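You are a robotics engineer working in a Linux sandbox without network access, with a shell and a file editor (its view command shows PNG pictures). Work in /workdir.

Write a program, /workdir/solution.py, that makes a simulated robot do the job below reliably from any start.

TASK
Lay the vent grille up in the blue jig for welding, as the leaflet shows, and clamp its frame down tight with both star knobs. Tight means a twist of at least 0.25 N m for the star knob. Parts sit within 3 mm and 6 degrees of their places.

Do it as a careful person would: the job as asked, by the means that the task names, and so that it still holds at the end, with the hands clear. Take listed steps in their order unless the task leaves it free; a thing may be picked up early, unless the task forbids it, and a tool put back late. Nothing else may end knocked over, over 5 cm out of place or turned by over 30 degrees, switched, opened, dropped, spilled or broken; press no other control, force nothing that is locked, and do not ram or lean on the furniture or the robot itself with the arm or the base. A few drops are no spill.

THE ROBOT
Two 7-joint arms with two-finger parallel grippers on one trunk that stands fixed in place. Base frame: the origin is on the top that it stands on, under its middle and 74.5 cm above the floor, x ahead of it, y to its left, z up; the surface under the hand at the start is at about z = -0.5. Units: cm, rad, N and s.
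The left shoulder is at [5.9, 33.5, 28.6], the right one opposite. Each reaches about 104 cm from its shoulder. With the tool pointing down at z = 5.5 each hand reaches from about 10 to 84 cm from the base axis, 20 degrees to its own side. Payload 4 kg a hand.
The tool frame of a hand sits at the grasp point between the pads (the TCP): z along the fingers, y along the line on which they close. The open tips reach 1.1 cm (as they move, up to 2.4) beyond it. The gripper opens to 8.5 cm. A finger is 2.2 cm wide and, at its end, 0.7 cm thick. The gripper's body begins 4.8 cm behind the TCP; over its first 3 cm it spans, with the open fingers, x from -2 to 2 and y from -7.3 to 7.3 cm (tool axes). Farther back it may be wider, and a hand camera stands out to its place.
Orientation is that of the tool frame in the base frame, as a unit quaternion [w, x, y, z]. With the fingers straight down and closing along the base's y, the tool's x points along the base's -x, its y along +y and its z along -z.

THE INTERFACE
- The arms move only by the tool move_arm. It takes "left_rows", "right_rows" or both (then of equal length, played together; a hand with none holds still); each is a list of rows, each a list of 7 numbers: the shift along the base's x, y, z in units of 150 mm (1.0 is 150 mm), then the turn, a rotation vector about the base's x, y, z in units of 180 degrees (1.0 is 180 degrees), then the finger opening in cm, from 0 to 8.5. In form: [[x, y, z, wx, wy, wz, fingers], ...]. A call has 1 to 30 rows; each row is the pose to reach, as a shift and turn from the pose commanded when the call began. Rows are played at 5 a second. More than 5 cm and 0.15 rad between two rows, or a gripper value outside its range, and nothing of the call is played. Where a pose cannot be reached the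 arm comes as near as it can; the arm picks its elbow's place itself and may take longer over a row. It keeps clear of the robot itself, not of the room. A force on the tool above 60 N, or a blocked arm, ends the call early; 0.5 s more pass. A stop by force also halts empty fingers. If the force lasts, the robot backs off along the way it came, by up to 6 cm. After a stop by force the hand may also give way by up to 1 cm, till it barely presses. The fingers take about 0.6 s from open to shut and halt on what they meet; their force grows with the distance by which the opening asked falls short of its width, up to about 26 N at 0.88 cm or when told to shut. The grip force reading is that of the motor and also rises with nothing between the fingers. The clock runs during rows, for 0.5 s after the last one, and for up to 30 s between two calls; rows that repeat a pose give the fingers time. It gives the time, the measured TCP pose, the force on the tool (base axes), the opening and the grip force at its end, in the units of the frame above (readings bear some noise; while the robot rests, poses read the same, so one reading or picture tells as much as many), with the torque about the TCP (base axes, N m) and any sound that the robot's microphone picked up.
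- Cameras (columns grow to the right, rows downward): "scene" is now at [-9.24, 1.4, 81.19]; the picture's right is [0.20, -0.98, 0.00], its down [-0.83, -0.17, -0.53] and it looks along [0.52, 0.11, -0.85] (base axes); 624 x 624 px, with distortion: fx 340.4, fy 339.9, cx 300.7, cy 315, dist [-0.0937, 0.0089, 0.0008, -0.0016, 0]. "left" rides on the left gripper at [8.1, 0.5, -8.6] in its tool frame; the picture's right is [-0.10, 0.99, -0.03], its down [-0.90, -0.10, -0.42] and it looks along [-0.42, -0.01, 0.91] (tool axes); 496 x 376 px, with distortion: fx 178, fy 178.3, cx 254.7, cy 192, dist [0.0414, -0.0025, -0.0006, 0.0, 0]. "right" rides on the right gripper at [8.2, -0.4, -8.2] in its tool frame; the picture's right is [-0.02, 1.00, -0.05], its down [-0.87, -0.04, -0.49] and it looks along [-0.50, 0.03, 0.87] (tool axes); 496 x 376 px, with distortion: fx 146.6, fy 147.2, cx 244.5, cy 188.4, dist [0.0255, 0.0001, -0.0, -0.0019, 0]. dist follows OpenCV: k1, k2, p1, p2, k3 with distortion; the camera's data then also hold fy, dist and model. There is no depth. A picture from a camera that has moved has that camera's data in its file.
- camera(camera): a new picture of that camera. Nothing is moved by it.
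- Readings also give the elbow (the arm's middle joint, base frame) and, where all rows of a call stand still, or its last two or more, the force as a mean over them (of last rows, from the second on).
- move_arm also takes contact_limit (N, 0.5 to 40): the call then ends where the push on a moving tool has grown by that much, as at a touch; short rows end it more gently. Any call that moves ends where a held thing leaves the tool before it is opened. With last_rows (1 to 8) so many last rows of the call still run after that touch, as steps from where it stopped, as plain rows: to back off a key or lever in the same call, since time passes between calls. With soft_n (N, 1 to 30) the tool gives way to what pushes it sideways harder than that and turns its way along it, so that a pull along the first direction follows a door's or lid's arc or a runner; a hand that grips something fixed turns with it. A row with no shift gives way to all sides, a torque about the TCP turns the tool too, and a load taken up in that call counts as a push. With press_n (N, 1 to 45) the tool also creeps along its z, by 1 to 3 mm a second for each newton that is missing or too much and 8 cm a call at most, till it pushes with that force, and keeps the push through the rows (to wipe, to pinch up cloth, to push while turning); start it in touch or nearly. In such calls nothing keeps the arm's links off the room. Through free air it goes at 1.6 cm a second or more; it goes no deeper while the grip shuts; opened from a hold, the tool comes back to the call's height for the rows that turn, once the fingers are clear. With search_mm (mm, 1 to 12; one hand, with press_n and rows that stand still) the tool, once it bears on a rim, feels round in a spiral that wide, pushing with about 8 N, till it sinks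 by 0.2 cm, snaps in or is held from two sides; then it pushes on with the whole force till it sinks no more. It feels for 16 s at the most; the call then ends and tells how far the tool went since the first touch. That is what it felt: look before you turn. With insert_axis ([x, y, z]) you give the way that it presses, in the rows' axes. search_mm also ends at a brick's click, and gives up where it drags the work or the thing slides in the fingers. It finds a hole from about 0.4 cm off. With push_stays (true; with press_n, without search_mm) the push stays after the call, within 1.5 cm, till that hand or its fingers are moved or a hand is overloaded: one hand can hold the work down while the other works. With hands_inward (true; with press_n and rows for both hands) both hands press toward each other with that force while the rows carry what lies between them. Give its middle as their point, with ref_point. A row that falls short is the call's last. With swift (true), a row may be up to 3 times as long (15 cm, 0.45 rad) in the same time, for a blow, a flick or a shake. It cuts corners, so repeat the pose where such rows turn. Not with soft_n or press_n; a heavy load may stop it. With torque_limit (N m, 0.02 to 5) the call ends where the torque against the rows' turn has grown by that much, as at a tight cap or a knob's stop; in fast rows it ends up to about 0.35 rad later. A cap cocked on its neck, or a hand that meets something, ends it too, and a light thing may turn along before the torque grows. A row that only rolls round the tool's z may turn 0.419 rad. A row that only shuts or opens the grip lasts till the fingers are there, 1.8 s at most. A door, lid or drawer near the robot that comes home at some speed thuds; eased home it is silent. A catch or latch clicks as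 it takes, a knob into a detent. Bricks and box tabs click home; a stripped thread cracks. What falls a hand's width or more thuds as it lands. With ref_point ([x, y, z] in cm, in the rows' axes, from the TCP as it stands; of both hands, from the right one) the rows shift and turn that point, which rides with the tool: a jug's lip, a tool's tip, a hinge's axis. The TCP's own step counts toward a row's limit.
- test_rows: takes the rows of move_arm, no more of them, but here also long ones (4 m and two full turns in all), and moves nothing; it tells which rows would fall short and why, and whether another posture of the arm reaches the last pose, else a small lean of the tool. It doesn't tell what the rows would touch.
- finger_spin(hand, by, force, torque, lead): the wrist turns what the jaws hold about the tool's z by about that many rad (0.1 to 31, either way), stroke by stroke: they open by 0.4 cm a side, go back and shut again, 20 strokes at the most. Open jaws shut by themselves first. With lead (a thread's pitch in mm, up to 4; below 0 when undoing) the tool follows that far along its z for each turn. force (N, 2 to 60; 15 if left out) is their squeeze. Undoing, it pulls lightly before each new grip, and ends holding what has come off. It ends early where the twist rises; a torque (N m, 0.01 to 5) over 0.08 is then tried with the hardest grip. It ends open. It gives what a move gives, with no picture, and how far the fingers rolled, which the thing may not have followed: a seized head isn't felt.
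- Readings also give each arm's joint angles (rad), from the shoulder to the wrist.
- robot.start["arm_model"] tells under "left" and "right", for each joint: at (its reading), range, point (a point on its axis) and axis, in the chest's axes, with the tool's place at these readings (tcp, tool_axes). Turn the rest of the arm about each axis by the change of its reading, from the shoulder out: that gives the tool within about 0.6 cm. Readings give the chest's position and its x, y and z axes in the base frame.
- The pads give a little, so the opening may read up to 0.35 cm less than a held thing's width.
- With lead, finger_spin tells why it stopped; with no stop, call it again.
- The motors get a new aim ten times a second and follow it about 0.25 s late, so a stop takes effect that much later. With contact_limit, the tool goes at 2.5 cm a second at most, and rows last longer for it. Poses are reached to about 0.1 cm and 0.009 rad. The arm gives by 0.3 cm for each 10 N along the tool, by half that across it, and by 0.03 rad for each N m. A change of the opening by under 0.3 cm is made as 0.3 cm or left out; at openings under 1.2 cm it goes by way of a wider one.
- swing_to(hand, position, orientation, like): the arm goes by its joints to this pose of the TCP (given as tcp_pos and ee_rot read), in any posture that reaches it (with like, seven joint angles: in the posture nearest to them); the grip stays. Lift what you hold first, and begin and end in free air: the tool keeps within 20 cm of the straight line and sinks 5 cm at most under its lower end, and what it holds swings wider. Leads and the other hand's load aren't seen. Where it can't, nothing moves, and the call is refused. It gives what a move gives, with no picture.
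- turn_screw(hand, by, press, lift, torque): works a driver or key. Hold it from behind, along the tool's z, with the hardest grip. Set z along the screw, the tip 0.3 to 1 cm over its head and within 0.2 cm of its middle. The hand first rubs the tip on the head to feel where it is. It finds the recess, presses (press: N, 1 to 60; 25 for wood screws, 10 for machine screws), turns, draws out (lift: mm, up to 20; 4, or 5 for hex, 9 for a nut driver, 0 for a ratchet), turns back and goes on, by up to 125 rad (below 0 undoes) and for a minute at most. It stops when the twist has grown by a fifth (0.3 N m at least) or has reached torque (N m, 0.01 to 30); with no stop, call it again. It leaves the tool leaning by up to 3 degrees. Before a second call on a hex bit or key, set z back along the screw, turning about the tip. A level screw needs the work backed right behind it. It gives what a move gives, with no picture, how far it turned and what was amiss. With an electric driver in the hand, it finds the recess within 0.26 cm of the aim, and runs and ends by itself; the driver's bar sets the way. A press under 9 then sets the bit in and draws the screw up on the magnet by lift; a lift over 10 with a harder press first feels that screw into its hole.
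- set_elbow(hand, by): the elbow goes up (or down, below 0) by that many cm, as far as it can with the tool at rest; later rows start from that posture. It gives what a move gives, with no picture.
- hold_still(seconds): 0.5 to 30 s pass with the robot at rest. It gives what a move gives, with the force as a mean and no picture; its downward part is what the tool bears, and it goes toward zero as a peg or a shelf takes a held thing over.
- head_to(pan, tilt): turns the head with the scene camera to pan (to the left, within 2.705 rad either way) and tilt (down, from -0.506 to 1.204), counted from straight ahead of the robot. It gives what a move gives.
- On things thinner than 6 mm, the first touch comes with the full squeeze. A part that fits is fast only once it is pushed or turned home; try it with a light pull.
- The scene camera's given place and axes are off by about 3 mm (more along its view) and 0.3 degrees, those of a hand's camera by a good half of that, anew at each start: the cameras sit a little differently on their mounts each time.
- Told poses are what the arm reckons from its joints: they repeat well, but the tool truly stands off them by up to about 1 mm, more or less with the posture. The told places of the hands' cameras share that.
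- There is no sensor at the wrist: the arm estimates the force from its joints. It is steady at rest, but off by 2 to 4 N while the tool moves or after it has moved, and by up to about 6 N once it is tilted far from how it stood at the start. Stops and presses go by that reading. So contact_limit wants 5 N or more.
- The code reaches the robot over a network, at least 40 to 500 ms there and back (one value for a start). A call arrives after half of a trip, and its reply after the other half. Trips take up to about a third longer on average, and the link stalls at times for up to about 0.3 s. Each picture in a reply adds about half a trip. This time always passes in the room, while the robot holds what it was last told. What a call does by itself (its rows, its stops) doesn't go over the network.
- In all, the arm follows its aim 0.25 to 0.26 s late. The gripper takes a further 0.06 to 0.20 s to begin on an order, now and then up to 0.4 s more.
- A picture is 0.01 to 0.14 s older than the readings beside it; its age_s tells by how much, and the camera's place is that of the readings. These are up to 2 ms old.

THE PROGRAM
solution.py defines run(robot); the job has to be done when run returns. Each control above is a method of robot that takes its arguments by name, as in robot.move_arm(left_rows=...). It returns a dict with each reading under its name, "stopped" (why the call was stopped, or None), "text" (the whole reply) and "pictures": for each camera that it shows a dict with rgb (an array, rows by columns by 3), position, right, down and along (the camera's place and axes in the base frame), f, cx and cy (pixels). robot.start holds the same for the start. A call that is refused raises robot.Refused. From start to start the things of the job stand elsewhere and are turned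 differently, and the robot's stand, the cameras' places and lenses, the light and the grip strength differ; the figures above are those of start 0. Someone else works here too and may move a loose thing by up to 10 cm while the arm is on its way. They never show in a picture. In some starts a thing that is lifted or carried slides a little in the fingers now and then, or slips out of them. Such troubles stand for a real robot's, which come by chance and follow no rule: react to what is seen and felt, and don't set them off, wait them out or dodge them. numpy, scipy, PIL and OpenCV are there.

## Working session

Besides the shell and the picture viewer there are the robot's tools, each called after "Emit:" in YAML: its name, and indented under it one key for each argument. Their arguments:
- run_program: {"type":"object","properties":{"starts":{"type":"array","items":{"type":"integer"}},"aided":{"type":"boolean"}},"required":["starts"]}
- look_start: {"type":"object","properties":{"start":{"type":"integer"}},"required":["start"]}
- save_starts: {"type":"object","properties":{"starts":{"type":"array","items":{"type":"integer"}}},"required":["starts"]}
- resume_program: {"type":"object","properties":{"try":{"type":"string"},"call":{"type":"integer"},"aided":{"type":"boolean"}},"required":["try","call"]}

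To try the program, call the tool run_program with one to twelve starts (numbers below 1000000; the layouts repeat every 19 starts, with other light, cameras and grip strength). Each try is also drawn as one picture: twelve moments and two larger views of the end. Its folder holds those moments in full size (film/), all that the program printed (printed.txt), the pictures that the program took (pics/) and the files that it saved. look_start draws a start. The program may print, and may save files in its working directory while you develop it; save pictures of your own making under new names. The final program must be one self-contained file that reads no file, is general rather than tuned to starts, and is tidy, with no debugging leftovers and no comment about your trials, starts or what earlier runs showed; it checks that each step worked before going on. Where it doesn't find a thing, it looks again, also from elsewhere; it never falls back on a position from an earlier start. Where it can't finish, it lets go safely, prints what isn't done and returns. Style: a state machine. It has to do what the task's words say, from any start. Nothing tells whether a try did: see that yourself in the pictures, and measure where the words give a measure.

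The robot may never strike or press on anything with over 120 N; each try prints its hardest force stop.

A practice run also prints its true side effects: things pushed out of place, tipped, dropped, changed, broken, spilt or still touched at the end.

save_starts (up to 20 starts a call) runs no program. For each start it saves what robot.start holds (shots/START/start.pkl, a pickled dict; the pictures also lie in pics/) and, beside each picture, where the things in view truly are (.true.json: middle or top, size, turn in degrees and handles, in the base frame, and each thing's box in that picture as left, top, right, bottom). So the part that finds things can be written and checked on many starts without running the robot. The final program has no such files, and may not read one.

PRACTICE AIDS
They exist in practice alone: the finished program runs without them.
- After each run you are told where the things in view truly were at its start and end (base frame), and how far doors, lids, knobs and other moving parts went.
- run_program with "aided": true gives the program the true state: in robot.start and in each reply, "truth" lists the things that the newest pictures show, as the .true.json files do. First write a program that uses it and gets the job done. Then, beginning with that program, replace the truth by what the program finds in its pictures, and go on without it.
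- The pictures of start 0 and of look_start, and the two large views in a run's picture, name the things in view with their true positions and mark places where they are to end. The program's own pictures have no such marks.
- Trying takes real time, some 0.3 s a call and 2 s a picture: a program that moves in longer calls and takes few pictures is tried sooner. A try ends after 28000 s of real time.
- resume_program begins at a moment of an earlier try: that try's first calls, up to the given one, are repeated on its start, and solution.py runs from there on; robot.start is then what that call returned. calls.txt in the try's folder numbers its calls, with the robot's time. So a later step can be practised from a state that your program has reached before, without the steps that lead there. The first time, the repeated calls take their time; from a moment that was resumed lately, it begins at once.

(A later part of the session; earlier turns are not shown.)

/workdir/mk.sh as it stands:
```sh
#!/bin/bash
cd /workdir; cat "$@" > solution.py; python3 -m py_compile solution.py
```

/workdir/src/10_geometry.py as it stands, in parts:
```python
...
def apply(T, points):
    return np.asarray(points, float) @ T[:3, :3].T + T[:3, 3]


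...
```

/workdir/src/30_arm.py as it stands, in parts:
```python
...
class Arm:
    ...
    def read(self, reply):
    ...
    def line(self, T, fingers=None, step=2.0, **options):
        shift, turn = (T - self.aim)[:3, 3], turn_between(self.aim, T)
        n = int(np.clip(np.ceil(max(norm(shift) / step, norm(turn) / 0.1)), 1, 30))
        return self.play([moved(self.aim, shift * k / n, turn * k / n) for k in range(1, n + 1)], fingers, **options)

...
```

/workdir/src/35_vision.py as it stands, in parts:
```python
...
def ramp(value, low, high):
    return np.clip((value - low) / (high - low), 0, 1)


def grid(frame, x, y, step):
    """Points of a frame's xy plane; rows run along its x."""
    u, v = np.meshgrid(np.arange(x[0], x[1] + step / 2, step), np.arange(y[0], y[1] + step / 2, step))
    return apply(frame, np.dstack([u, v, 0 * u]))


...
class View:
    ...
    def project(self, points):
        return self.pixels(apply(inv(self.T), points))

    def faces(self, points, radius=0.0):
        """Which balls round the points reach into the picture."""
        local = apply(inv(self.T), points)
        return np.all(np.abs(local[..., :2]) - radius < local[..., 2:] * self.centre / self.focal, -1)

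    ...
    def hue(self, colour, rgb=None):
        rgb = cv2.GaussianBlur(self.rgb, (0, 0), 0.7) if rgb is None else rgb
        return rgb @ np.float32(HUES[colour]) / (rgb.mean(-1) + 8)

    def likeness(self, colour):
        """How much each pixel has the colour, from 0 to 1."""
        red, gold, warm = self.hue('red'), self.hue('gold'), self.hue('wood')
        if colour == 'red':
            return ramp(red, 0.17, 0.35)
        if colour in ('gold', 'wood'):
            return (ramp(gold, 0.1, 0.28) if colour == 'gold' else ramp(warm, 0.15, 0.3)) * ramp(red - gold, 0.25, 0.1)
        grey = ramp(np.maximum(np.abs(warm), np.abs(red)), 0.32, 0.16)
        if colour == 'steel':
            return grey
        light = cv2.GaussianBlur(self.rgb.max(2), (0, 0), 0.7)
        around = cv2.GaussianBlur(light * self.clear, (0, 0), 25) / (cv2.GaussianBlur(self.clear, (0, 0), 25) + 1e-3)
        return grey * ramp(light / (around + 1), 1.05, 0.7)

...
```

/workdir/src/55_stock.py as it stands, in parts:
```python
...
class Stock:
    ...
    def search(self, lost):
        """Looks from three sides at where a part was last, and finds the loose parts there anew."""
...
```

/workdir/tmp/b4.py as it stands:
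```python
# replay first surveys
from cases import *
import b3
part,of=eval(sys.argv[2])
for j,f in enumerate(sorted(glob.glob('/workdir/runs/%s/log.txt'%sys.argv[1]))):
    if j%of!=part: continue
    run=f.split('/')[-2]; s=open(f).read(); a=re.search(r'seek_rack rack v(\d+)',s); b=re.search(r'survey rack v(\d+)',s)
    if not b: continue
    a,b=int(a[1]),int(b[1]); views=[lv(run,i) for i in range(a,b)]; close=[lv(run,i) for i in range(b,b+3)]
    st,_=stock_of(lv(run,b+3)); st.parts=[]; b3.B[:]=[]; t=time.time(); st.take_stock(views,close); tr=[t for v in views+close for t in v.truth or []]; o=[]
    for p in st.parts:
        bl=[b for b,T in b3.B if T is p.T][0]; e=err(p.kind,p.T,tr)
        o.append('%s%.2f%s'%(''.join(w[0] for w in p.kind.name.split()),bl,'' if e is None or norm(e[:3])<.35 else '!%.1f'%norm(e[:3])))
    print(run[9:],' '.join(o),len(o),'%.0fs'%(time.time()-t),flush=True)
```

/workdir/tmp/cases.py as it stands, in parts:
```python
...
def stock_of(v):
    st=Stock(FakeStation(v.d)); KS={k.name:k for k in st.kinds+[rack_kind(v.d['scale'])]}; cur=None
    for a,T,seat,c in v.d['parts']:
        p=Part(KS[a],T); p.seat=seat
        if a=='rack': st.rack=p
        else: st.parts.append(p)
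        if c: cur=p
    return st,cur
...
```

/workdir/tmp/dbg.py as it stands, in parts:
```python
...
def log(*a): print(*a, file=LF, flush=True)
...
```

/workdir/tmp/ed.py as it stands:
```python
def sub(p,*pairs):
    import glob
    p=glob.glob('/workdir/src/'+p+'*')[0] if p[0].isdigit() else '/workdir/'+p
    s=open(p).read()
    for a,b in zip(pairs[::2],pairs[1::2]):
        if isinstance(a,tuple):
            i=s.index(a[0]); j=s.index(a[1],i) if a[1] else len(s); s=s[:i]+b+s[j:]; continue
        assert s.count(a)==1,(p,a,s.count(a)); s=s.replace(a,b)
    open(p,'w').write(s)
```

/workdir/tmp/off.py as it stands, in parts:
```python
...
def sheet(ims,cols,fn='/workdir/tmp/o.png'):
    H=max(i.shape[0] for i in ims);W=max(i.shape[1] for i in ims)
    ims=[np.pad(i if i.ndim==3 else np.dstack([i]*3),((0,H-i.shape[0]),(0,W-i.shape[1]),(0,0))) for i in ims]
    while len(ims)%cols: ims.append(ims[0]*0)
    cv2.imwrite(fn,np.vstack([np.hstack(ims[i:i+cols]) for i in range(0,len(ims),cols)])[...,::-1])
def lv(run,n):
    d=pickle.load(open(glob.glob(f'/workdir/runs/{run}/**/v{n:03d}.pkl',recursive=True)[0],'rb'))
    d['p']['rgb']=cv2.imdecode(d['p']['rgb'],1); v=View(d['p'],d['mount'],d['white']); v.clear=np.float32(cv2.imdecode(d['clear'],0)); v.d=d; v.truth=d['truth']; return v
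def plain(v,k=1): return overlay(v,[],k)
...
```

```bash
cd /workdir/tmp; for f in ../runs/016_*/log.txt; do echo -n "${f:17:4} "; head -48 $f | grep "^  found" | sed -E 's/  found (\w)\w* ?([tb])?\w* v[0-9]+ .* b ([0-9.]+).*/\1\2\3/' | tr '\n' ' '; echo; done; cat > t1.py <<'E'
from off import *
ims=[]
for run,P in (('016_start1013',(46.2,-37.8,0)),('016_start1013',(54.1,9.1,0)),('016_start1023',(69.2,-27.1,.4))):
  P=np.array(P)
  for n in list(range(12,19)):
    v=lv(run,n)
    u=v.project(P)
    if v.faces(P) and 0<u[0]<v.rgb.shape[1] and 0<u[1]<v.rgb.shape[0] and v.clear[int(u[1]),int(u[0])]:
      for I in (plain(v,1),np.uint8(np.dstack([v.likeness('gold')*255]*3))):
        im=np.pad(I,((30,30),(30,30),(0,0))); x,y=np.int32(u)
        im=cv2.resize(im[y:y+60,x:x+60],None,fx=3,fy=3,interpolation=cv2.INTER_CUBIC); cv2.putText(im,run[-2:]+' '+str(n),(3,15),0,.5,(255,255,0)); ims.append(im)
sheet(ims,8)
E
python3 t1.py
```

```text
1007 lb0.41 lb0.25 sb0.50 sb0.37 sb0.22 lt0.42 lt0.40 st0.38 st0.37 r0.41 r0.38 r0.34 r0.33 c0.51 c0.37 k0.35 k0.31 
1009 lb0.29 lb0.25 sb0.47 sb0.45 sb0.36 lt0.46 lt0.43 st0.53 st0.53 r0.41 r0.41 r0.35 r0.27 c0.51 c0.49 k0.34 k0.31 
1011 lb0.28 lb0.24 sb0.51 sb0.36 sb0.24 lt0.25 lt0.21 st0.61 st0.33 r0.59 r0.48 r0.39 r0.33 c0.58 c0.51 k0.37 k0.26 
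1013 lb0.37 lb0.24 sb0.53 sb0.39 sb0.25 lt0.42 lt0.42 st0.49 st0.33 r0.21 r0.20 r0.15 c0.48 c0.45 k0.39 k0.37 r0.14 
1015 lb0.33 lb0.22 sb0.53 sb0.40 sb0.35 lt0.46 lt0.46 st0.54 st0.43 r0.40 r0.37 r0.34 r0.27 c0.54 c0.52 k0.35 k0.33 
1017 lb0.29 lb0.22 sb0.63 sb0.37 sb0.27 lt0.44 lt0.38 st0.48 st0.43 r0.54 r0.45 r0.34 c0.53 c0.46 k0.29 k0.28 r0.21 
1019 lb0.31 lb0.24 sb0.43 sb0.33 sb0.20 lt0.45 lt0.42 st0.55 st0.52 r0.47 r0.46 r0.46 r0.44 c0.58 c0.45 k0.37 k0.34 
1021 lb0.34 lb0.26 sb0.52 sb0.37 sb0.22 lt0.42 lt0.33 st0.51 st0.45 r0.52 r0.50 r0.45 r0.41 c0.50 c0.46 k0.33 k0.31 
1023 lb0.30 lb0.26 sb0.40 sb0.32 sb0.31 lt0.53 lt0.47 st0.54 st0.46 r0.43 r0.40 r0.35 c0.38 c0.36 k0.27 r0.13 k0.22 
1025 lb0.34 lb0.22 sb0.66 sb0.43 sb0.27 lt0.39 lt0.30 st0.52 st0.46 r0.27 r0.24 r0.19 r0.18 c0.53 c0.53 k0.44 k0.31 
```

View /workdir/tmp/o.png

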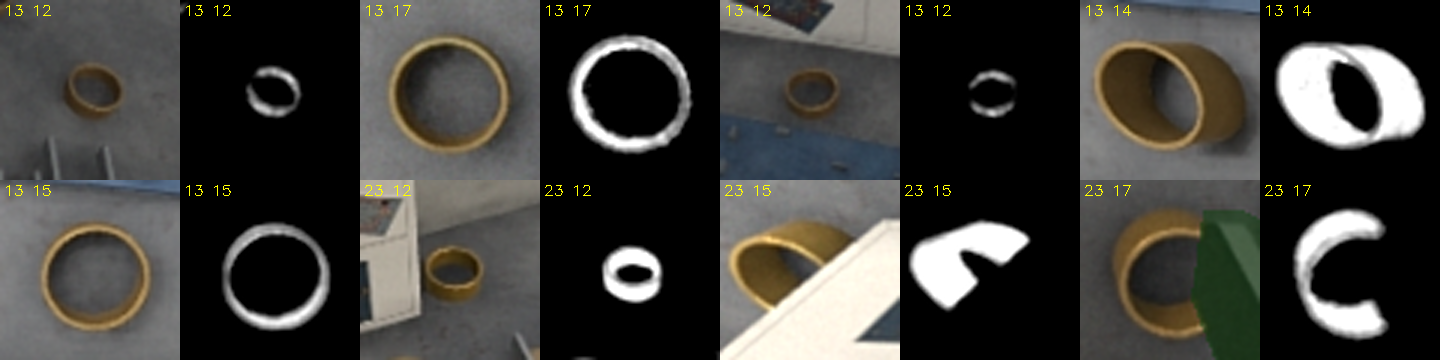

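```bash
cd /workdir/tmp; cat > t2.py <<'E'
from cases import *
out=[]
for f in sorted(glob.glob('/workdir/runs/*/log.txt')):
    run=f.split('/')[-2]; s=open(f).read(); a=re.search(r'seek_rack rack v(\d+)',s); b=re.search(r'survey rack v(\d+)',s)
    if not b or run.split('start')[1] in [o[0] for o in out]: continue
    try:
        a,b=int(a[1]),int(b[1]); views=[lv(run,i) for i in range(a,b)]; st,_=stock_of(lv(run,b+3))
    except Exception as e: continue
    row={}
    for sort in ('tube','ring','clamp'):
        for cam in ('scene','left','right'):
            px=[]
            for v in views:
                if v.d['cam']!=cam: continue
                for p in st.parts:
                    if p.kind.sort==sort:
                        c,seen=v.read(cv2.GaussianBlur(v.rgb,(0,0),.7),apply(p.T,p.kind.shape.core)); px+=list(c[seen])
            if len(px)>5:
                px=np.array(px); row[sort,cam]=[np.median(views[0].hue(h,px)) for h in ('red','gold','wood')]
    out.append((run.split('start')[1],row))
pickle.dump(out,open('hues.pkl','wb'))
import matplotlib; matplotlib.use('Agg'); import matplotlib.pyplot as plt
plt.figure(figsize=(9,7))
for n,row in out:
    for (s,c),h in row.items(): plt.plot(h[0],h[1],{'tube':'r','ring':'g','clamp':'b'}[s]+('x' if c=='scene' else '.'))
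plt.grid(); plt.xlabel('red'); plt.ylabel('gold'); plt.savefig('o.png'); print(len(out))
E
python3 t2.py 2>&1 | tail -3
```

```text
    import matplotlib; matplotlib.use('Agg'); import matplotlib.pyplot as plt
    ^^^^^^^^^^^^^^^^^
ModuleNotFoundError: No module named 'matplotlib'
```

View /workdir/tmp/o.png

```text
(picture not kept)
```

```bash
cd /workdir/tmp; sed -i "s/for sort in ('tube','ring','clamp'):/for sort in ('tube','ring','clamp','rack'):/; s/for p in st.parts:/for p in st.parts+[st.rack]:/; /matplotlib/,\$d" t2.py; cat >> t2.py <<'E'
im=np.full((700,800,3),255,np.uint8); P=lambda r,g:(int(200+r*400),int(450-g*400))
for k in np.arange(-1,1.6,.2):
    cv2.line(im,P(k,-2),P(k,2),(220,)*3); cv2.line(im,P(-2,k),P(2,k),(220,)*3); cv2.putText(im,'%.1f'%k,P(k,-.58),0,.4,(0,0,0)); cv2.putText(im,'%.1f'%k,P(-.48,k),0,.4,(0,0,0))
for n,row in out:
    for (s,c),h in row.items(): cv2.circle(im,P(*h[:2]),3,{'tube':(0,0,255),'ring':(0,160,0),'clamp':(255,0,0),'rack':(0,0,0)}[s],1 if c=='scene' else -1)
cv2.imwrite('o.png',im); print(len(out))
for n,row in out:
    print(n,*['%.2f/%.2f'%tuple(row[s,'right' if (s,'right') in row else 'left'][:2]) for s in ('tube','ring','rack')],end=' | ')
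E
python3 t2.py
```

```text
35
1 0.63/-0.28 0.08/0.26 0.08/0.12 | 14 0.62/-0.32 -0.01/0.41 0.04/0.10 | 8 0.53/-0.24 -0.06/0.43 0.07/0.06 | 0 0.48/-0.22 0.06/0.31 0.02/0.09 | 10 0.68/-0.26 -0.05/0.44 0.10/0.07 | 12 0.55/-0.20 -0.05/0.34 0.03/0.12 | 16 0.74/-0.31 -0.01/0.49 0.02/0.19 | 18 0.66/-0.38 -0.01/0.31 0.01/0.18 | 9 0.71/-0.36 0.08/0.44 0.06/0.12 | 2 0.57/-0.14 -0.01/0.48 0.06/0.11 | 3 0.63/-0.29 -0.02/0.31 0.01/0.23 | 4 0.46/0.02 0.05/0.32 0.00/0.19 | 5 0.70/-0.23 -0.05/0.46 0.06/0.11 | 6 0.69/-0.37 0.02/0.32 0.09/0.10 | 7 0.54/-0.07 0.04/0.44 0.06/0.09 | 11 0.64/-0.34 -0.08/0.53 0.05/0.12 | 13 0.54/-0.21 0.10/0.24 0.04/0.16 | 15 0.59/-0.19 -0.06/0.50 0.08/0.08 | 17 0.66/-0.18 -0.05/0.53 0.06/0.15 | 20 0.55/-0.18 0.16/0.26 0.03/0.14 | 22 0.59/-0.16 -0.05/0.39 0.07/0.15 | 24 0.51/-0.14 0.08/0.27 0.06/0.06 | 26 0.64/-0.25 0.06/0.37 0.03/0.12 | 28 0.49/-0.15 0.09/0.36 0.04/0.12 | 31 0.68/-0.26 -0.04/0.50 0.06/0.08 | 1007 0.47/-0.11 0.00/0.33 0.07/0.07 | 1009 0.80/-0.39 0.01/0.39 0.12/0.10 | 1011 0.54/-0.27 0.01/0.38 0.02/0.07 | 1013 0.52/-0.18 0.08/0.27 0.04/0.10 | 1015 0.56/-0.06 -0.04/0.39 0.08/0.12 | 1017 0.56/-0.17 -0.02/0.39 0.06/0.12 | 1019 0.59/-0.35 0.02/0.40 0.08/0.07 | 1021 0.48/-0.18 -0.06/0.46 0.01/0.11 | 1023 0.72/-0.38 0.10/0.30 0.07/0.09 | 1025 0.55/-0.20 0.06/0.28 0.02/0.18 | 
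```

View /workdir/tmp/o.png

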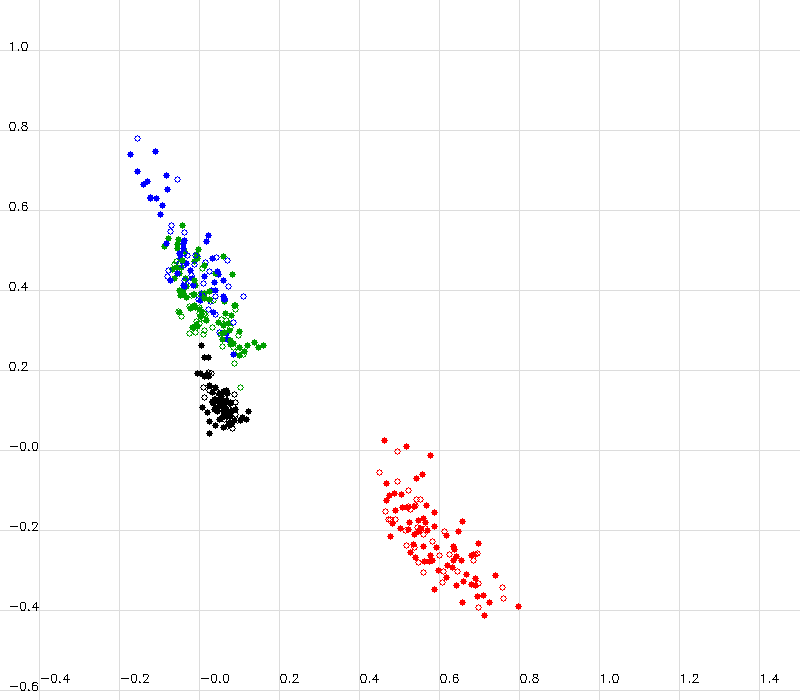

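```bash
cd /workdir/tmp; cat > e1.py <<'E'
from ed import *
sub('35', '''            return (ramp(gold, 0.1, 0.28) if colour == 'gold' else ramp(warm, 0.15, 0.3)) * ramp(red - gold, 0.25, 0.1)
''', '''            strength = ramp(gold + 0.8 * red.clip(0), 0.12, 0.29) if colour == 'gold' else ramp(warm, 0.15, 0.3)
            return strength * ramp(red - gold, 0.25, 0.1)
''')
E
python3 e1.py; cat par.sh; ./par.sh b4.py '016*'
```

```text
#!/bin/bash
export OMP_NUM_THREADS=1 OPENBLAS_NUM_THREADS=1; cd /workdir/tmp
python3 $1 "$2" 0,2 "${@:3}" > g1.txt 2>&1 & python3 $1 "$2" 1,2 "${@:3}" > g2.txt 2>&1; wait; cat g1.txt g2.txt | sort -s -k1,1n -k2,2n
1007 lb0.41 lb0.25 sb0.50 sb0.37 sb0.22 lt0.42 lt0.40 st0.38 st0.37 r0.40 r0.37 r0.32 r0.32 c0.50 c0.37 k0.35 k0.31 17 17s
1009 lb0.29 lb0.25 sb0.47 sb0.45 sb0.36 lt0.47 lt0.43 st0.55 st0.53 r0.43 r0.39 r0.33 r0.32 c0.53 c0.50 k0.34 k0.31 17 17s
1011 lb0.28 lb0.24 sb0.51 sb0.36 sb0.24 lt0.26 lt0.21 st0.61 st0.32 r0.59 r0.48 r0.41 r0.39 c0.57 c0.52 k0.37 k0.25 17 16s
1013 lb0.37 lb0.24 sb0.53 sb0.39 sb0.25 lt0.42 lt0.40 st0.48 st0.33 r0.32 r0.31 r0.26 r0.23 c0.48 c0.45 k0.38 k0.37 17 17s
1015 lb0.33 lb0.22 sb0.53 sb0.40 sb0.35 lt0.46 lt0.45 st0.53 st0.43 r0.40 r0.36 r0.36 r0.31 c0.54 c0.51 k0.35 k0.33 17 17s
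1017 lb0.29 lb0.22 sb0.63 sb0.37 sb0.27 lt0.44 lt0.38 st0.48 st0.43 r0.55 r0.43 r0.34 r0.20 c0.54 c0.47 k0.29 k0.28 17 17s
1019 lb0.31 lb0.24 sb0.43 sb0.33 sb0.20 lt0.45 lt0.42 st0.55 st0.52 r0.46 r0.45 r0.45 r0.43 c0.57 c0.45 k0.36 k0.36 17 15s
1021 lb0.34 lb0.26 sb0.52 sb0.37 sb0.22 lt0.42 lt0.33 st0.51 st0.45 r0.52 r0.49 r0.45 r0.41 c0.49 c0.46 k0.33 k0.31 17 18s
1023 lb0.30 lb0.26 sb0.40 sb0.32 sb0.31 lt0.53 lt0.47 st0.54 st0.46 r0.47 r0.44 r0.40 r0.16 c0.41 c0.40 k0.27 k0.21 17 131s
1025 lb0.34 lb0.22 sb0.66 sb0.43 sb0.27 lt0.39 lt0.30 st0.52 st0.46 r0.36 r0.35 r0.28 r0.23 c0.53 c0.52 k0.43 k0.31 17 24s
```

```bash
cd /workdir; ./mk.sh src/* tmp/dbg.py; df -h /workdir | tail -1
```

```text
/dev/vda        252G  6.1G   76G   8% /
```

Emit:
run_program:
  starts: [1008,1010,1012,1014,1016,1018,1020,1022,1024,1026]

```text
start 1008: the program ran to its end; ended at 1688 s after 544 calls; force stops 0; side effects: none; picture: runs/017_start1008/film.png
truly, at the start (base frame, cm): long frame tube middle [39.3, 35.5, 0.9], turned -7.0 degrees; short frame tube middle [30.4, 48.9, 0.9], turned -148.0 degrees; long notched bar middle [19.6, -24.1, 2.0], turned 162.0 degrees; clamp bar middle [52.7, 15.6, 0.4], turned -16.0 degrees; long frame tube middle [40.3, 63.6, 0.9], turned 156.0 degrees; short frame tube middle [56.4, 48.8, 0.9], turned 166.0 degrees; long notched bar middle [18.5, -27.4, 2.0], turned 162.0 degrees; clamp bar middle [61.5, 32.4, 0.4], turned 28.0 degrees; short notched bar middle [22.9, -14.1, 2.0], turned 162.0 degrees; short notched bar middle [21.8, -17.4, 2.0], turned 162.0 degrees; short notched bar middle [20.7, -20.7, 2.0], turned 162.0 degrees; gilt ring middle [69.8, 35.7, 0.9], turned 179.0 degrees; gilt ring middle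 [55.4, 22.0, 0.9], turned 116.0 degrees; gilt ring middle [52.2, -3.2, 0.9], turned 35.0 degrees; gilt ring middle [48.0, -14.3, 0.9], turned 8.0 degrees; star knob middle [53.6, -24.7, 1.1], turned -59.0 degrees
truly, at the end (base frame, cm): long frame tube middle [44.8, 7.4, 1.8], turned -101.0 degrees; short frame tube middle [37.6, 22.3, 1.8], turned 169.0 degrees; long notched bar middle [38.0, 8.8, 1.8], turned -101.0 degrees; clamp bar middle [38.2, 25.2, 3.3], turned 79.0 degrees; long frame tube middle [25.1, 11.4, 1.8], turned 78.0 degrees; short frame tube middle [32.3, -3.5, 1.8], turned -11.0 degrees; long notched bar middle [31.9, 10.0, 1.8], turned 79.0 degrees; clamp bar middle [31.7, -6.3, 3.3], turned -102.0 degrees; short notched bar middle [34.9, 9.4, 1.8], turned -11.0 degrees; short notched bar middle [36.1, 15.5, 1.8], turned -12.0 degrees; short notched bar middle [33.7, 3.3, 1.8], turned -12.0 degrees; gilt ring middle [27.0, 1.6, 1.8], turned -8.0 degrees; gilt ring middle [30.8, 19.8, 1.8], turned -99.0 degrees; gilt ring middle [42.9, 17.4, 1.8], turned -35.0 degrees; gilt ring middle [39.2, -1.0, 1.8], turned 143.0 degrees; star knob middle [31.8, -6.3, 5.0], turned -28.0 degrees
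Done: the grille is laid up and both knobs are tight.

start 1010: the program ran to its end; ended at 1735 s after 503 calls; force stops 0; side effects: none; picture: runs/017_start1010/film.png
truly, at the start (base frame, cm): long frame tube middle [39.1, 29.5, 0.6], turned -13.0 degrees; short frame tube middle [46.3, 55.6, 0.6], turned -165.0 degrees; long notched bar middle [25.4, -28.9, 1.8], turned -167.0 degrees; clamp bar middle [58.5, 21.3, 0.1], turned -70.0 degrees; long frame tube middle [43.1, 35.2, 0.6], turned -4.0 degrees; short frame tube middle [42.1, 38.9, 0.6], turned -3.0 degrees; long notched bar middle [26.2, -32.4, 1.8], turned -167.0 degrees; clamp bar middle [67.3, 46.3, 0.1], turned -115.0 degrees; short notched bar middle [23.0, -18.4, 1.8], turned -167.0 degrees; short notched bar middle [23.8, -21.9, 1.8], turned -167.0 degrees; short notched bar middle [24.6, -25.4, 1.8], turned -167.0 degrees; gilt ring middle [70.5, 31.9, 0.6], turned 14.0 degrees; gilt ring middle [49.2, -32.8, 0.6], turned -171.0 degrees; gilt ring middle [52.6, 47.8, 0.6], turned 57.0 degrees; gilt ring middle [55.8, -8.2, 0.6], turned -9.0 degrees; star knob middle [40.6, -23.5, 0.9], turned 0.0 degrees
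truly, at the end (base frame, cm): long frame tube middle [47.5, 4.9, 1.6], turned -93.0 degrees; short frame tube middle [36.4, -8.0, 1.6], turned -3.0 degrees; long notched bar middle [40.3, 5.3, 1.6], turned -93.0 degrees; clamp bar middle [38.1, 22.0, 3.1], turned -93.0 degrees; long frame tube middle [26.9, 6.1, 1.6], turned -93.0 degrees; short frame tube middle [37.9, 19.0, 1.6], turned 177.0 degrees; long notched bar middle [34.0, 5.7, 1.6], turned -93.0 degrees; clamp bar middle [36.2, -10.9, 3.1], turned -94.0 degrees; short notched bar middle [37.2, 5.5, 1.6], turned -3.0 degrees; short notched bar middle [37.5, 11.8, 1.6], turned -3.0 degrees; short notched bar middle [36.8, -0.8, 1.6], turned -4.0 degrees; gilt ring middle [31.3, 15.5, 1.6], turned -166.0 degrees; gilt ring middle [42.9, -4.4, 1.6], turned -148.0 degrees; gilt ring middle [30.3, -3.8, 1.6], turned -50.0 degrees; gilt ring middle [44.1, 14.5, 1.6], turned -16.0 degrees; star knob middle [36.2, -10.9, 4.8], turned 62.0 degrees
Done: the grille is laid up and both knobs are tight.

start 1012: the program ran to its end; ended at 1789 s after 548 calls; force stops 0; side effects: none; picture: runs/017_start1012/film.png
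truly, at the start (base frame, cm): long frame tube middle [32.2, 22.0, 0.6], turned 16.0 degrees; short frame tube middle [23.3, 32.9, 0.6], turned 1.0 degrees; long notched bar middle [46.6, -38.2, 1.8], turned -175.0 degrees; clamp bar middle [38.1, 41.7, 0.0], turned 65.0 degrees; long frame tube middle [30.3, 25.9, 0.6], turned 17.0 degrees; short frame tube middle [25.8, 48.3, 0.6], turned 6.0 degrees; long notched bar middle [46.9, -41.9, 1.8], turned -175.0 degrees; clamp bar middle [24.9, 40.5, 0.0], turned 43.0 degrees; short notched bar middle [45.6, -26.8, 1.8], turned -175.0 degrees; short notched bar middle [45.7, -29.1, 1.8], turned 5.0 degrees; short notched bar middle [46.3, -34.4, 1.8], turned -175.0 degrees; gilt ring middle [72.6, -39.5, 0.6], turned 159.0 degrees; gilt ring middle [49.8, 18.9, 0.6], turned 11.0 degrees; gilt ring middle [58.1, -13.3, 0.6], turned 104.0 degrees; gilt ring middle [55.0, 6.4, 0.6], turned -132.0 degrees; star knob middle [62.7, -27.2, 0.8], turned 119.0 degrees
truly, at the end (base frame, cm): long frame tube middle [47.8, -0.5, 1.6], turned -77.0 degrees; short frame tube middle [33.9, 11.1, 1.6], turned 13.0 degrees; long notched bar middle [40.4, -2.1, 1.6], turned 103.0 degrees; clamp bar middle [33.3, 14.1, 3.2], turned 102.0 degrees; long frame tube middle [26.4, -5.2, 1.6], turned -77.0 degrees; short frame tube middle [40.2, -16.8, 1.6], turned 13.0 degrees; long notched bar middle [33.8, -3.6, 1.6], turned 103.0 degrees; clamp bar middle [40.9, -19.9, 3.2], turned -77.0 degrees; short notched bar middle [37.1, -2.9, 1.6], turned -168.0 degrees; short notched bar middle [35.6, 3.7, 1.6], turned 12.0 degrees; short notched bar middle [38.6, -9.4, 1.6], turned -167.0 degrees; gilt ring middle [32.8, -14.2, 1.6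], turned 126.0 degrees; gilt ring middle [28.3, 5.5, 1.6], turned -13.0 degrees; gilt ring middle [45.9, -11.3, 1.6], turned 167.0 degrees; gilt ring middle [41.5, 8.4, 1.6], turned 134.0 degrees; star knob middle [33.3, 14.2, 5.0], turned -38.0 degrees
Done: the grille is laid up and both knobs are tight.

start 1014: the program ran to its end; ended at 1799 s after 590 calls; force stops 0; side effects: none; picture: runs/017_start1014/film.png
truly, at the start (base frame, cm): long frame tube middle [42.2, 35.8, 0.3], turned -41.0 degrees; short frame tube middle [51.6, 42.3, 0.3], turned -37.0 degrees; long notched bar middle [12.2, -15.6, 1.4], turned 130.0 degrees; clamp bar middle [68.1, 54.5, -0.2], turned -50.0 degrees; long frame tube middle [43.3, 41.8, 0.3], turned 144.0 degrees; short frame tube middle [50.3, 50.5, 0.3], turned -41.0 degrees; long notched bar middle [9.5, -17.9, 1.4], turned 130.0 degrees; clamp bar middle [49.2, 60.4, -0.2], turned 48.0 degrees; short notched bar middle [20.1, -8.9, 1.4], turned 130.0 degrees; short notched bar middle [17.5, -11.2, 1.4], turned 130.0 degrees; short notched bar middle [15.8, -11.9, 1.4], turned 131.0 degrees; gilt ring middle [57.7, 8.4, 0.3], turned -146.0 degrees; gilt ring middle [16.6, -36.5, 0.3], turned -19.0 degrees; gilt ring middle [68.8, 42.2, 0.3], turned 100.0 degrees; gilt ring middle [45.4, -7.9, 0.3], turned 159.0 degrees; star knob middle [51.6, -0.4, 0.5], turned -18.0 degrees
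truly, at the end (base frame, cm): long frame tube middle [44.7, 5.7, 1.2], turned 58.0 degrees; short frame tube middle [43.1, 22.0, 1.2], turned 149.0 degrees; long notched bar middle [38.8, 9.3, 1.2], turned -122.0 degrees; clamp bar middle [27.8, -2.6, 2.7], turned 59.0 degrees; long frame tube middle [27.7, 16.2, 1.2], turned -122.0 degrees; short frame tube middle [29.3, -0.2, 1.2], turned 148.0 degrees; long notched bar middle [33.5, 12.6, 1.2], turned -121.0 degrees; clamp bar middle [44.5, 24.4, 2.7], turned -122.0 degrees; short notched bar middle [36.1, 10.9, 1.2], turned -32.0 degrees; short notched bar middle [39.4, 16.2, 1.2], turned 148.0 degrees; short notched bar middle [32.9, 5.7, 1.2], turned 148.0 degrees; gilt ring middle [36.6, -0.2, 1.2], turned 129.0 degrees; gilt ring middle [26.1, 6.3, 1.2], turned -81.0 degrees; gilt ring middle [35.7, 22.2, 1.2], turned -40.0 degrees; gilt ring middle [46.2, 15.6, 1.2], turned 35.0 degrees; star knob middle [44.5, 24.5, 4.4], turned -97.0 degrees
pick: stopped in row 3 (left hand): the held thing left the tool; the commanded pose is now the measured one
pick: the fingers shut to 0.0 cm, which is not the clamp
Done: the grille is laid up and both knobs are tight.

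start 1016: the program ran to its end; ended at 2378 s after 741 calls; force stops 0; side effects: none; picture: runs/017_start1016/film.png
truly, at the start (base frame, cm): long frame tube middle [19.9, 43.9, 0.1], turned -170.0 degrees; short frame tube middle [31.8, 52.1, 0.1], turned -17.0 degrees; long notched bar middle [25.5, -20.7, 1.3], turned 172.0 degrees; clamp bar middle [46.3, 25.6, -0.5], turned 79.0 degrees; long frame tube middle [21.3, 64.9, 0.1], turned 170.0 degrees; short frame tube middle [13.5, 59.2, 0.1], turned -173.0 degrees; long notched bar middle [25.0, -24.5, 1.3], turned -8.0 degrees; clamp bar middle [34.2, 72.6, -0.5], turned -173.0 degrees; short notched bar middle [27.1, -9.4, 1.3], turned 172.0 degrees; short notched bar middle [26.5, -13.2, 1.3], turned 172.0 degrees; short notched bar middle [26.1, -15.0, 1.3], turned 172.0 degrees; gilt ring middle [49.2, 68.6, 0.1], turned 31.0 degrees; gilt ring middle [44.8, 59.2, 0.1], turned -47.0 degrees; gilt ring middle [45.1, 5.4, 0.1], turned -79.0 degrees; gilt ring middle [41.3, -8.0, 0.1], turned 9.0 degrees; star knob middle [52.8, -12.9, 0.3], turned 164.0 degrees
truly, at the end (base frame, cm): long frame tube middle [39.5, 18.6, 1.1], turned 89.0 degrees; short frame tube middle [28.9, 33.2, 1.1], turned 179.0 degrees; long notched bar middle [31.9, 18.8, 1.1], turned -91.0 degrees; clamp bar middle [28.0, 1.3, 2.7], turned -91.0 degrees; long frame tube middle [17.5, 19.2, 1.1], turned -92.0 degrees; short frame tube middle [28.2, 4.5, 1.1], turned -1.0 degrees; long notched bar middle [25.1, 19.0, 1.1], turned 89.0 degrees; clamp bar middle [28.9, 36.4, 2.7], turned -92.0 degrees; short notched bar middle [28.5, 18.9, 1.1], turned -2.0 degrees; short notched bar middle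 [28.6, 25.7, 1.1], turned 179.0 degrees; short notched bar middle [28.4, 12.1, 1.1], turned 178.0 degrees; gilt ring middle [21.9, 29.1, 1.1], turned -25.0 degrees; gilt ring middle [21.5, 8.9, 1.1], turned 23.0 degrees; gilt ring middle [35.6, 28.8, 1.1], turned 119.0 degrees; gilt ring middle [35.0, 8.5, 1.1], turned -160.0 degrees; star knob middle [28.1, 1.3, 4.6], turned -57.0 degrees
pick: the ring is no longer between the fingers
Done: the grille is laid up and both knobs are tight.

start 1018: the program ran to its end; ended at 1816 s after 619 calls; force stops 0; side effects: none; picture: runs/017_start1018/film.png
truly, at the start (base frame, cm): long frame tube middle [41.3, 28.5, 0.6], turned -19.0 degrees; short frame tube middle [33.3, 44.5, 0.6], turned -36.0 degrees; long notched bar middle [27.4, -38.3, 1.9], turned 179.0 degrees; clamp bar middle [73.1, 30.4, 0.1], turned 160.0 degrees; long frame tube middle [39.3, 34.9, 0.6], turned -13.0 degrees; short frame tube middle [35.3, 49.4, 0.6], turned -31.0 degrees; long notched bar middle [27.3, -41.9, 1.9], turned -2.0 degrees; clamp bar middle [65.8, 49.6, 0.1], turned 48.0 degrees; short notched bar middle [27.6, -27.3, 1.9], turned 179.0 degrees; short notched bar middle [27.5, -30.9, 1.9], turned 179.0 degrees; short notched bar middle [27.5, -34.6, 1.9], turned 179.0 degrees; gilt ring middle [49.8, -14.8, 0.6], turned -44.0 degrees; gilt ring middle [46.8, -30.2, 0.6], turned 128.0 degrees; gilt ring middle [56.5, 1.0, 0.6], turned -16.0 degrees; gilt ring middle [58.0, 12.1, 0.6], turned 134.0 degrees; star knob middle [55.3, 36.8, 0.9], turned 143.0 degrees
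truly, at the end (base frame, cm): long frame tube middle [46.5, 0.8, 1.7], turned -105.0 degrees; short frame tube middle [39.8, 16.9, 1.7], turned -15.0 degrees; long notched bar middle [39.4, 2.7, 1.7], turned -104.0 degrees; clamp bar middle [40.6, 19.8, 3.2], turned -105.0 degrees; long frame tube middle [26.1, 6.1, 1.7], turned -105.0 degrees; short frame tube middle [32.7, -9.9, 1.7], turned 165.0 degrees; long notched bar middle [33.1, 4.3, 1.7], turned 76.0 degrees; clamp bar middle [32.0, -12.9, 3.2], turned 75.0 degrees; short notched bar middle [36.3, 3.6, 1.7], turned 166.0 degrees; short notched bar middle [37.9, 9.8, 1.7], turned 166.0 degrees; short notched bar middle [34.7, -2.8, 1.7], turned 166.0 degrees; gilt ring middle [32.4, 14.7, 1.7], turned 9.0 degrees; gilt ring middle [27.6, -4.3, 1.7], turned -33.0 degrees; gilt ring middle [45.1, 11.3, 1.7], turned -11.0 degrees; gilt ring middle [40.1, -7.6, 1.7], turned -129.0 degrees; star knob middle [40.5, 19.8, 5.0], turned 114.0 degrees
pick: stopped in row 5 (right hand): the held thing left the tool; the commanded pose is now the measured one
insert: the clamp does not go into its seat
Done: the grille is laid up and both knobs are tight.

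start 1020: the program ran to its end; ended at 1992 s after 587 calls; force stops 0; side effects: none; picture: runs/017_start1020/film.png
truly, at the start (base frame, cm): long frame tube middle [29.6, 33.3, 0.9], turned 11.0 degrees; short frame tube middle [27.1, 37.4, 0.9], turned -173.0 degrees; long notched bar middle [32.6, -33.8, 2.1], turned 178.0 degrees; clamp bar middle [57.8, 45.4, 0.3], turned 90.0 degrees; long frame tube middle [15.4, 51.4, 0.9], turned -6.0 degrees; short frame tube middle [27.9, 45.6, 0.9], turned 5.0 degrees; long notched bar middle [32.4, -37.5, 2.1], turned 178.0 degrees; clamp bar middle [55.2, 37.1, 0.3], turned 108.0 degrees; short notched bar middle [33.0, -22.6, 2.1], turned 178.0 degrees; short notched bar middle [32.9, -26.4, 2.1], turned 178.0 degrees; short notched bar middle [32.7, -30.1, 2.1], turned 178.0 degrees; gilt ring middle [57.0, -10.7, 0.9], turned 53.0 degrees; gilt ring middle [53.1, 53.5, 0.9], turned 171.0 degrees; gilt ring middle [59.9, -22.9, 0.9], turned 10.0 degrees; gilt ring middle [55.0, 13.5, 0.9], turned -78.0 degrees; star knob middle [35.7, 54.1, 1.1], turned -17.0 degrees
truly, at the end (base frame, cm): long frame tube middle [46.9, 8.3, 1.9], turned -79.0 degrees; short frame tube middle [33.7, 20.0, 1.9], turned -169.0 degrees; long notched bar middle [39.6, 6.9, 1.9], turned -79.0 degrees; clamp bar middle [39.6, -10.6, 3.4], turned -79.0 degrees; long frame tube middle [25.8, 4.2, 1.9], turned -79.0 degrees; short frame tube middle [39.0, -7.5, 1.9], turned -169.0 degrees; long notched bar middle [33.1, 5.6, 1.9], turned -79.0 degrees; clamp bar middle [33.1, 23.1, 3.4], turned -79.0 degrees; short notched bar middle [36.4, 6.2, 1.9], turned 11.0 degrees; short notched bar middle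 [35.1, 12.7, 1.9], turned 11.0 degrees; short notched bar middle [37.6, -0.2, 1.9], turned -169.0 degrees; gilt ring middle [44.6, -2.1, 1.9], turned 52.0 degrees; gilt ring middle [31.8, -4.8, 1.9], turned 55.0 degrees; gilt ring middle [28.1, 14.7, 1.9], turned 60.0 degrees; gilt ring middle [41.0, 17.2, 1.9], turned -167.0 degrees; star knob middle [33.0, 23.1, 5.3], turned -24.0 degrees
Done: the grille is laid up and both knobs are tight.

start 1022: the program ran to its end; ended at 1782 s after 555 calls; force stops 0; side effects: none; picture: runs/017_start1022/film.png
truly, at the start (base frame, cm): long frame tube middle [22.9, 22.8, 0.1], turned -177.0 degrees; short frame tube middle [25.5, 36.5, 0.1], turned -173.0 degrees; long notched bar middle [37.5, -39.4, 1.2], turned -177.0 degrees; clamp bar middle [61.3, 36.6, -0.4], turned -93.0 degrees; long frame tube middle [27.2, 29.4, 0.1], turned 8.0 degrees; short frame tube middle [22.8, 46.0, 0.1], turned 39.0 degrees; long notched bar middle [37.7, -42.8, 1.2], turned -177.0 degrees; clamp bar middle [33.0, 49.5, -0.4], turned 86.0 degrees; short notched bar middle [37.1, -29.2, 1.2], turned -177.0 degrees; short notched bar middle [37.2, -32.6, 1.2], turned -177.0 degrees; short notched bar middle [37.4, -36.0, 1.2], turned -177.0 degrees; gilt ring middle [67.4, -33.7, 0.1], turned -14.0 degrees; gilt ring middle [48.6, 41.9, 0.1], turned -102.0 degrees; gilt ring middle [51.1, 17.0, 0.1], turned 89.0 degrees; gilt ring middle [63.4, -20.1, 0.1], turned -119.0 degrees; star knob middle [48.5, 29.7, 0.3], turned 133.0 degrees
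truly, at the end (base frame, cm): long frame tube middle [45.3, 1.8, 1.0], turned 93.0 degrees; short frame tube middle [34.8, 14.2, 1.0], turned -177.0 degrees; long notched bar middle [38.5, 1.6, 1.0], turned 93.0 degrees; clamp bar middle [34.6, 17.1, 2.5], turned 93.0 degrees; long frame tube middle [25.6, 0.9, 1.0], turned -87.0 degrees; short frame tube middle [36.1, -11.5, 1.0], turned 2.0 degrees; long notched bar middle [32.4, 1.3, 1.0], turned 93.0 degrees; clamp bar middle [36.2, -14.4, 2.5], turned 93.0 degrees; short notched bar middle [35.1, 7.5, 1.0], turned -177.0 degrees; short notched bar middle [35.7, -4.7, 1.0], turned -177.0 degrees; short notched bar middle [35.5, 1.4, 1.0], turned -177.0 degrees; gilt ring middle [29.8, -8.1, 1.0], turned -117.0 degrees; gilt ring middle [28.9, 10.2, 1.0], turned -84.0 degrees; gilt ring middle [41.1, 10.8, 1.0], turned 25.0 degrees; gilt ring middle [42.0, -7.4, 1.0], turned 162.0 degrees; star knob middle [36.2, -14.4, 4.1], turned -42.0 degrees
pick: stopped in row 5 (right hand): the held thing left the tool; the commanded pose is now the measured one
aim: the left arm was stopped on its way: stopped (left hand): the held thing left the tool; the commanded pose is now the measured one
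Done: the grille is laid up and both knobs are tight.

start 1024: the program ran to its end; ended at 1850 s after 560 calls; force stops 0; side effects: none; picture: runs/017_start1024/film.png
truly, at the start (base frame, cm): long frame tube middle [42.0, 37.2, 0.2], turned 167.0 degrees; short frame tube middle [33.5, 8.7, 0.2], turned -2.0 degrees; long notched bar middle [20.9, -54.1, 1.4], turned -180.0 degrees; clamp bar middle [51.2, 2.6, -0.2], turned -15.0 degrees; long frame tube middle [23.0, 14.5, 0.2], turned 15.0 degrees; short frame tube middle [38.5, 30.1, 0.2], turned 175.0 degrees; long notched bar middle [20.9, -57.5, 1.4], turned -180.0 degrees; clamp bar middle [53.3, 12.9, -0.2], turned 162.0 degrees; short notched bar middle [20.9, -44.0, 1.4], turned -180.0 degrees; short notched bar middle [20.9, -47.3, 1.4], turned -180.0 degrees; short notched bar middle [20.9, -50.7, 1.4], turned -180.0 degrees; gilt ring middle [63.2, 18.7, 0.2], turned -8.0 degrees; gilt ring middle [57.4, -44.5, 0.2], turned 47.0 degrees; gilt ring middle [43.9, 17.6, 0.2], turned -50.0 degrees; gilt ring middle [51.4, -26.1, 0.2], turned 116.0 degrees; star knob middle [45.6, -46.8, 0.5], turned 159.0 degrees
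truly, at the end (base frame, cm): long frame tube middle [23.3, -14.7, 1.2], turned 87.0 degrees; short frame tube middle [32.5, -27.9, 1.2], turned -3.0 degrees; long notched bar middle [36.0, -15.3, 1.2], turned 87.0 degrees; clamp bar middle [33.7, 0.5, 2.6], turned 87.0 degrees; long frame tube middle [42.8, -15.6, 1.2], turned -93.0 degrees; short frame tube middle [33.6, -2.4, 1.2], turned 177.0 degrees; long notched bar middle [30.0, -15.0, 1.2], turned 87.0 degrees; clamp bar middle [32.3, -30.8, 2.6], turned 87.0 degrees; short notched bar middle [33.0, -15.1, 1.2], turned 177.0 degrees; short notched bar middle [33.3, -9.1, 1.2], turned 177.0 degrees; short notched bar middle [32.8, -21.2, 1.2], turned 177.0 degrees; gilt ring middle [26.5, -23.9, 1.2], turned 136.0 degrees; gilt ring middle [27.4, -5.8, 1.2], turned -26.0 degrees; gilt ring middle [38.6, -24.5, 1.2], turned -74.0 degrees; gilt ring middle [39.5, -6.3, 1.2], turned 92.0 degrees; star knob middle [32.3, -30.7, 4.2], turned 24.0 degrees
pick: stopped in row 4 (right hand): the held thing left the tool; the commanded pose is now the measured one
Done: the grille is laid up and both knobs are tight.

start 1026: the program ran to its end; ended at 1701 s after 518 calls; force stops 0; side effects: none; picture: runs/017_start1026/film.png
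truly, at the start (base frame, cm): long frame tube middle [42.3, 30.6, 0.4], turned 8.0 degrees; short frame tube middle [62.2, 44.2, 0.4], turned 92.0 degrees; long notched bar middle [36.2, -32.6, 1.5], turned -168.0 degrees; clamp bar middle [41.0, 48.9, -0.1], turned -24.0 degrees; long frame tube middle [21.1, 51.8, 0.4], turned 180.0 degrees; short frame tube middle [19.8, 44.2, 0.4], turned -7.0 degrees; long notched bar middle [36.9, -35.9, 1.5], turned -168.0 degrees; clamp bar middle [18.2, 31.7, -0.1], turned -171.0 degrees; short notched bar middle [34.1, -22.7, 1.5], turned -169.0 degrees; short notched bar middle [34.8, -26.0, 1.5], turned -168.0 degrees; short notched bar middle [35.5, -29.3, 1.5], turned -168.0 degrees; gilt ring middle [55.0, -15.7, 0.4], turned 133.0 degrees; gilt ring middle [55.2, -4.0, 0.4], turned 134.0 degrees; gilt ring middle [39.0, 42.0, 0.4], turned 78.0 degrees; gilt ring middle [47.4, 51.6, 0.4], turned -124.0 degrees; star knob middle [57.2, -33.1, 0.6], turned 179.0 degrees
truly, at the end (base frame, cm): long frame tube middle [46.8, 5.9, 1.3], turned -81.0 degrees; short frame tube middle [39.0, -8.1, 1.3], turned -171.0 degrees; long notched bar middle [40.2, 5.0, 1.3], turned -82.0 degrees; clamp bar middle [39.5, -10.9, 2.7], turned -82.0 degrees; long frame tube middle [27.5, 3.1, 1.3], turned 99.0 degrees; short frame tube middle [35.3, 17.1, 1.3], turned 8.0 degrees; long notched bar middle [34.2, 4.1, 1.3], turned 98.0 degrees; clamp bar middle [34.9, 19.9, 2.7], turned 99.0 degrees; short notched bar middle [37.2, 4.6, 1.3], turned -171.0 degrees; short notched bar middle [36.3, 10.5, 1.3], turned -172.0 degrees; short notched bar middle [38.1, -1.4, 1.3], turned -172.0 degrees; gilt ring middle [44.5, -3.5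, 1.3], turned 172.0 degrees; gilt ring middle [41.9, 14.3, 1.3], turned -150.0 degrees; gilt ring middle [29.9, 12.6, 1.3], turned -32.0 degrees; gilt ring middle [32.7, -5.3, 1.3], turned 95.0 degrees; star knob middle [39.5, -10.8, 4.4], turned -15.0 degrees
Done: the grille is laid up and both knobs are tight.
```

```bash
cd /workdir/tmp; python3 l.py '017_start*' | cut -c1-170 | head -120; python3 ins.py '017_*'
```

```text
== 017_start1008 384 FINISH t1679 r1338 c84 
217  fit inspect ring v82 [55.4 22.1 0.9] d [-0.07 0. 0.] [0. 0. 0.2] sup 0.06 
218 SEARCH t836 r766 c60 
221  FOUND ring v83 [58.1 26.1 0.9] b 0.54 
== 017_start1010 374 FINISH t1727 r1329 c75 
== 017_start1012 385 FINISH t1781 r1328 c76 
243  fit has_slid ring v91 [28.3 5.5 7.2] d [-0.04 -0. 0.81] [-0.1 0.2 -0.] sup 1.00 
== 017_start1014 423 FINISH t1790 r1395 c107 
59  fit inspect long tube v28 [43.3 41.7 0.3] d [-0.02 -0.06 0.] [0. 0. -0.2] sup 0.20 
60 SEARCH t361 r390 c47 
64  FOUND long tube v29 [50.5 38.7 0.3] b 0.50 
309 PICK t1054 r901 c81 clamp left w6.75 op8.50 rough1 at [-0. -0.02 -0.12] z[-0.17 0. -0.98]
313  TROUBLE stopped in row 3 (left hand): the held thing left the tool; the commanded pose is now the measured one
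315 SEARCH t1067 r908 c82 
317  FOUND clamp v115 [68.1 54.4 -0.2] b 0.49 
324 PICK t1118 r941 c88 clamp left w2.45 op4.45 rough1 at [-0. 0.02 0.1] z[-0. -0.17 -0.98]
328  TROUBLE the fingers shut to 0.0 cm, which is not the clamp
330 SEARCH t1131 r947 c88 
332  FOUND clamp v121 [69.2 55.1 -0.2] b 0.43 
339 PICK t1169 r973 c94 clamp left w6.75 op8.50 rough1 at [-0. -0.02 -0.12] z[-0.17 0. -0.98]
343 PUT_DOWN t1179 r980 c95 
345 SEARCH t1208 r1002 c95 
347  FOUND clamp v127 [32.2 -18.4 -0.2] b 0.49 
== 017_start1016 458 FINISH t2373 r1747 c160 
175 PICK t826 r706 c74 short bar left w0.89 op1.39 rough1 at [6.75 0.07 0.39] z[-0. -0.17 -0.98]
179 PUT_DOWN t837 r713 c74 
181 SEARCH t852 r724 c75 
183  FOUND short bar v67 [36.4 -32.5 0.1] b 0.31 
242  fit pick ring v90 [41.4 -7.9 0.1] d [0.03 -0.04 0.] [0. 0. -0.3] sup 0.05 
243  TROUBLE the ring is no longer between the fingers
245 SEARCH t1102 r895 c98 
247  FOUND ring v91 [40.8 -15.4 0.1] b 0.27 
292 PUT_DOWN t1287 r1023 c119 
294 SEARCH t1317 r1044 c120 
297  FOUND ring v109 [42.8 -14.4 0.1] b 0.28 
355 PICK t1510 r1166 c136 clamp left w7.44 op8.50 rough1 at [-0. 0.02 -0.12] z[-0.17 0. -0.98]
359 PUT_DOWN t1520 r1172 c136 
361 SEARCH t1547 r1190 c137 
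363  FOUND clamp v129 [39.7 -17.3 -0.4] b 0.43 
421 PUT_DOWN t1980 r1490 c148 
423 SEARCH t2001 r1504 c148 
425  FOUND knob v146 [42.7 -14.5 0.4] b 0.24 
== 017_start1018 424 FINISH t1807 r1419 c93 
220  TROUBLE stopped in row 5 (right hand): the held thing left the tool; the commanded pose is now the measured one
222 SEARCH t785 r680 c61 
224  FOUND ring v85 [49.7 -14.9 0.6] b 0.24 
340  TROUBLE the clamp does not go into its seat
342 PUT_DOWN t1156 r975 c82 
344 SEARCH t1173 r989 c82 
346  FOUND clamp v119 [12.9 -15.3 0.2] b 0.63 
== 017_start1020 397 FINISH t1983 r1593 c79 
== 017_start1022 406 FINISH t1774 r1366 c100 
152  TROUBLE stopped in row 5 (right hand): the held thing left the tool; the commanded pose is now the measured one
154 SEARCH t626 r591 c54 
158  FOUND short bar v61 [37.1 -29.1 1.2] b 0.31 
255  TROUBLE the left arm was stopped on its way: stopped (left hand): the held thing left the tool; the commanded pose is now the measured one
257 SEARCH t940 r812 c81 
260  FOUND ring v97 [47.8 37.9 0.1] b 0.56 
== 017_start1024 397 FINISH t1844 r1457 c99 
44  fit approach long tube v23 [22.9 14.4 0.3] d [-0. -0. 0.] [0. 0. -0.] sup 0.04 
45 SEARCH t339 r360 c44 
47  FOUND long tube v24 [30.6 20.7 0.2] b 0.56 
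194  TROUBLE stopped in row 4 (right hand): the held thing left the tool; the commanded pose is now the measured one
196 SEARCH t815 r723 c65 
198  FOUND short bar v78 [20.9 -50.7 1.4] b 0.22 
== 017_start1026 393 FINISH t1693 r1316 c82 
97 PICK t479 r472 c52 short tube left w2.41 op4.41 rough1 at [-0. 0.03 0.09] z[-0. -0.34 -0.94]
101 PUT_DOWN t490 r479 c52 
103 SEARCH t510 r495 c53 
106  FOUND short tube v43 [42.1 32.5 0.4] b 0.40 
== long tube 20 easy 20 [-0.05  0.02  0.05  0.09]
== short tube 20 easy 20 [-0.06  0.    0.05  0.09]
== long bar 20 easy 20 [-0.03  0.01  0.06  0.15]
== short bar 30 easy 29 [-0.07  0.01  0.07  0.18]
   017s1020 166 r0.52 0.78! -0.01(3) release feel
== ring 40 easy 40 [-0.09 -0.05 -0.02 -0.01]
== clamp 21 easy 20 [-0.04 -0.    0.08  0.32]
   017s1018 340 l2.45 0.53! 0.53! 0.55! 0.55! 0.54! 0.52! 0.52! 0.53! 0.62! 0.52! 0.52! 0.53! 0.52! 0.51! 0.52! 0.53! 0.77! recover put_down
== knob 20 easy 12 [-0.07  0.04  0.17  0.18]
   017s1014 406 l3.49 0.32! screw release
   017s1016 439 l3.85 0.19! screw release
   017s1020 348 l3.74 0.12! screw release
   017s1020 378 r3.74 0.14! screw release
   017s1022 359 r3.45 0.03! screw release
   017s1024 378 r3.43 0.15! screw release
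   017s1026 341 l3.40 0.10! screw release
   017s1026 374 r3.40 0.16! screw release
```

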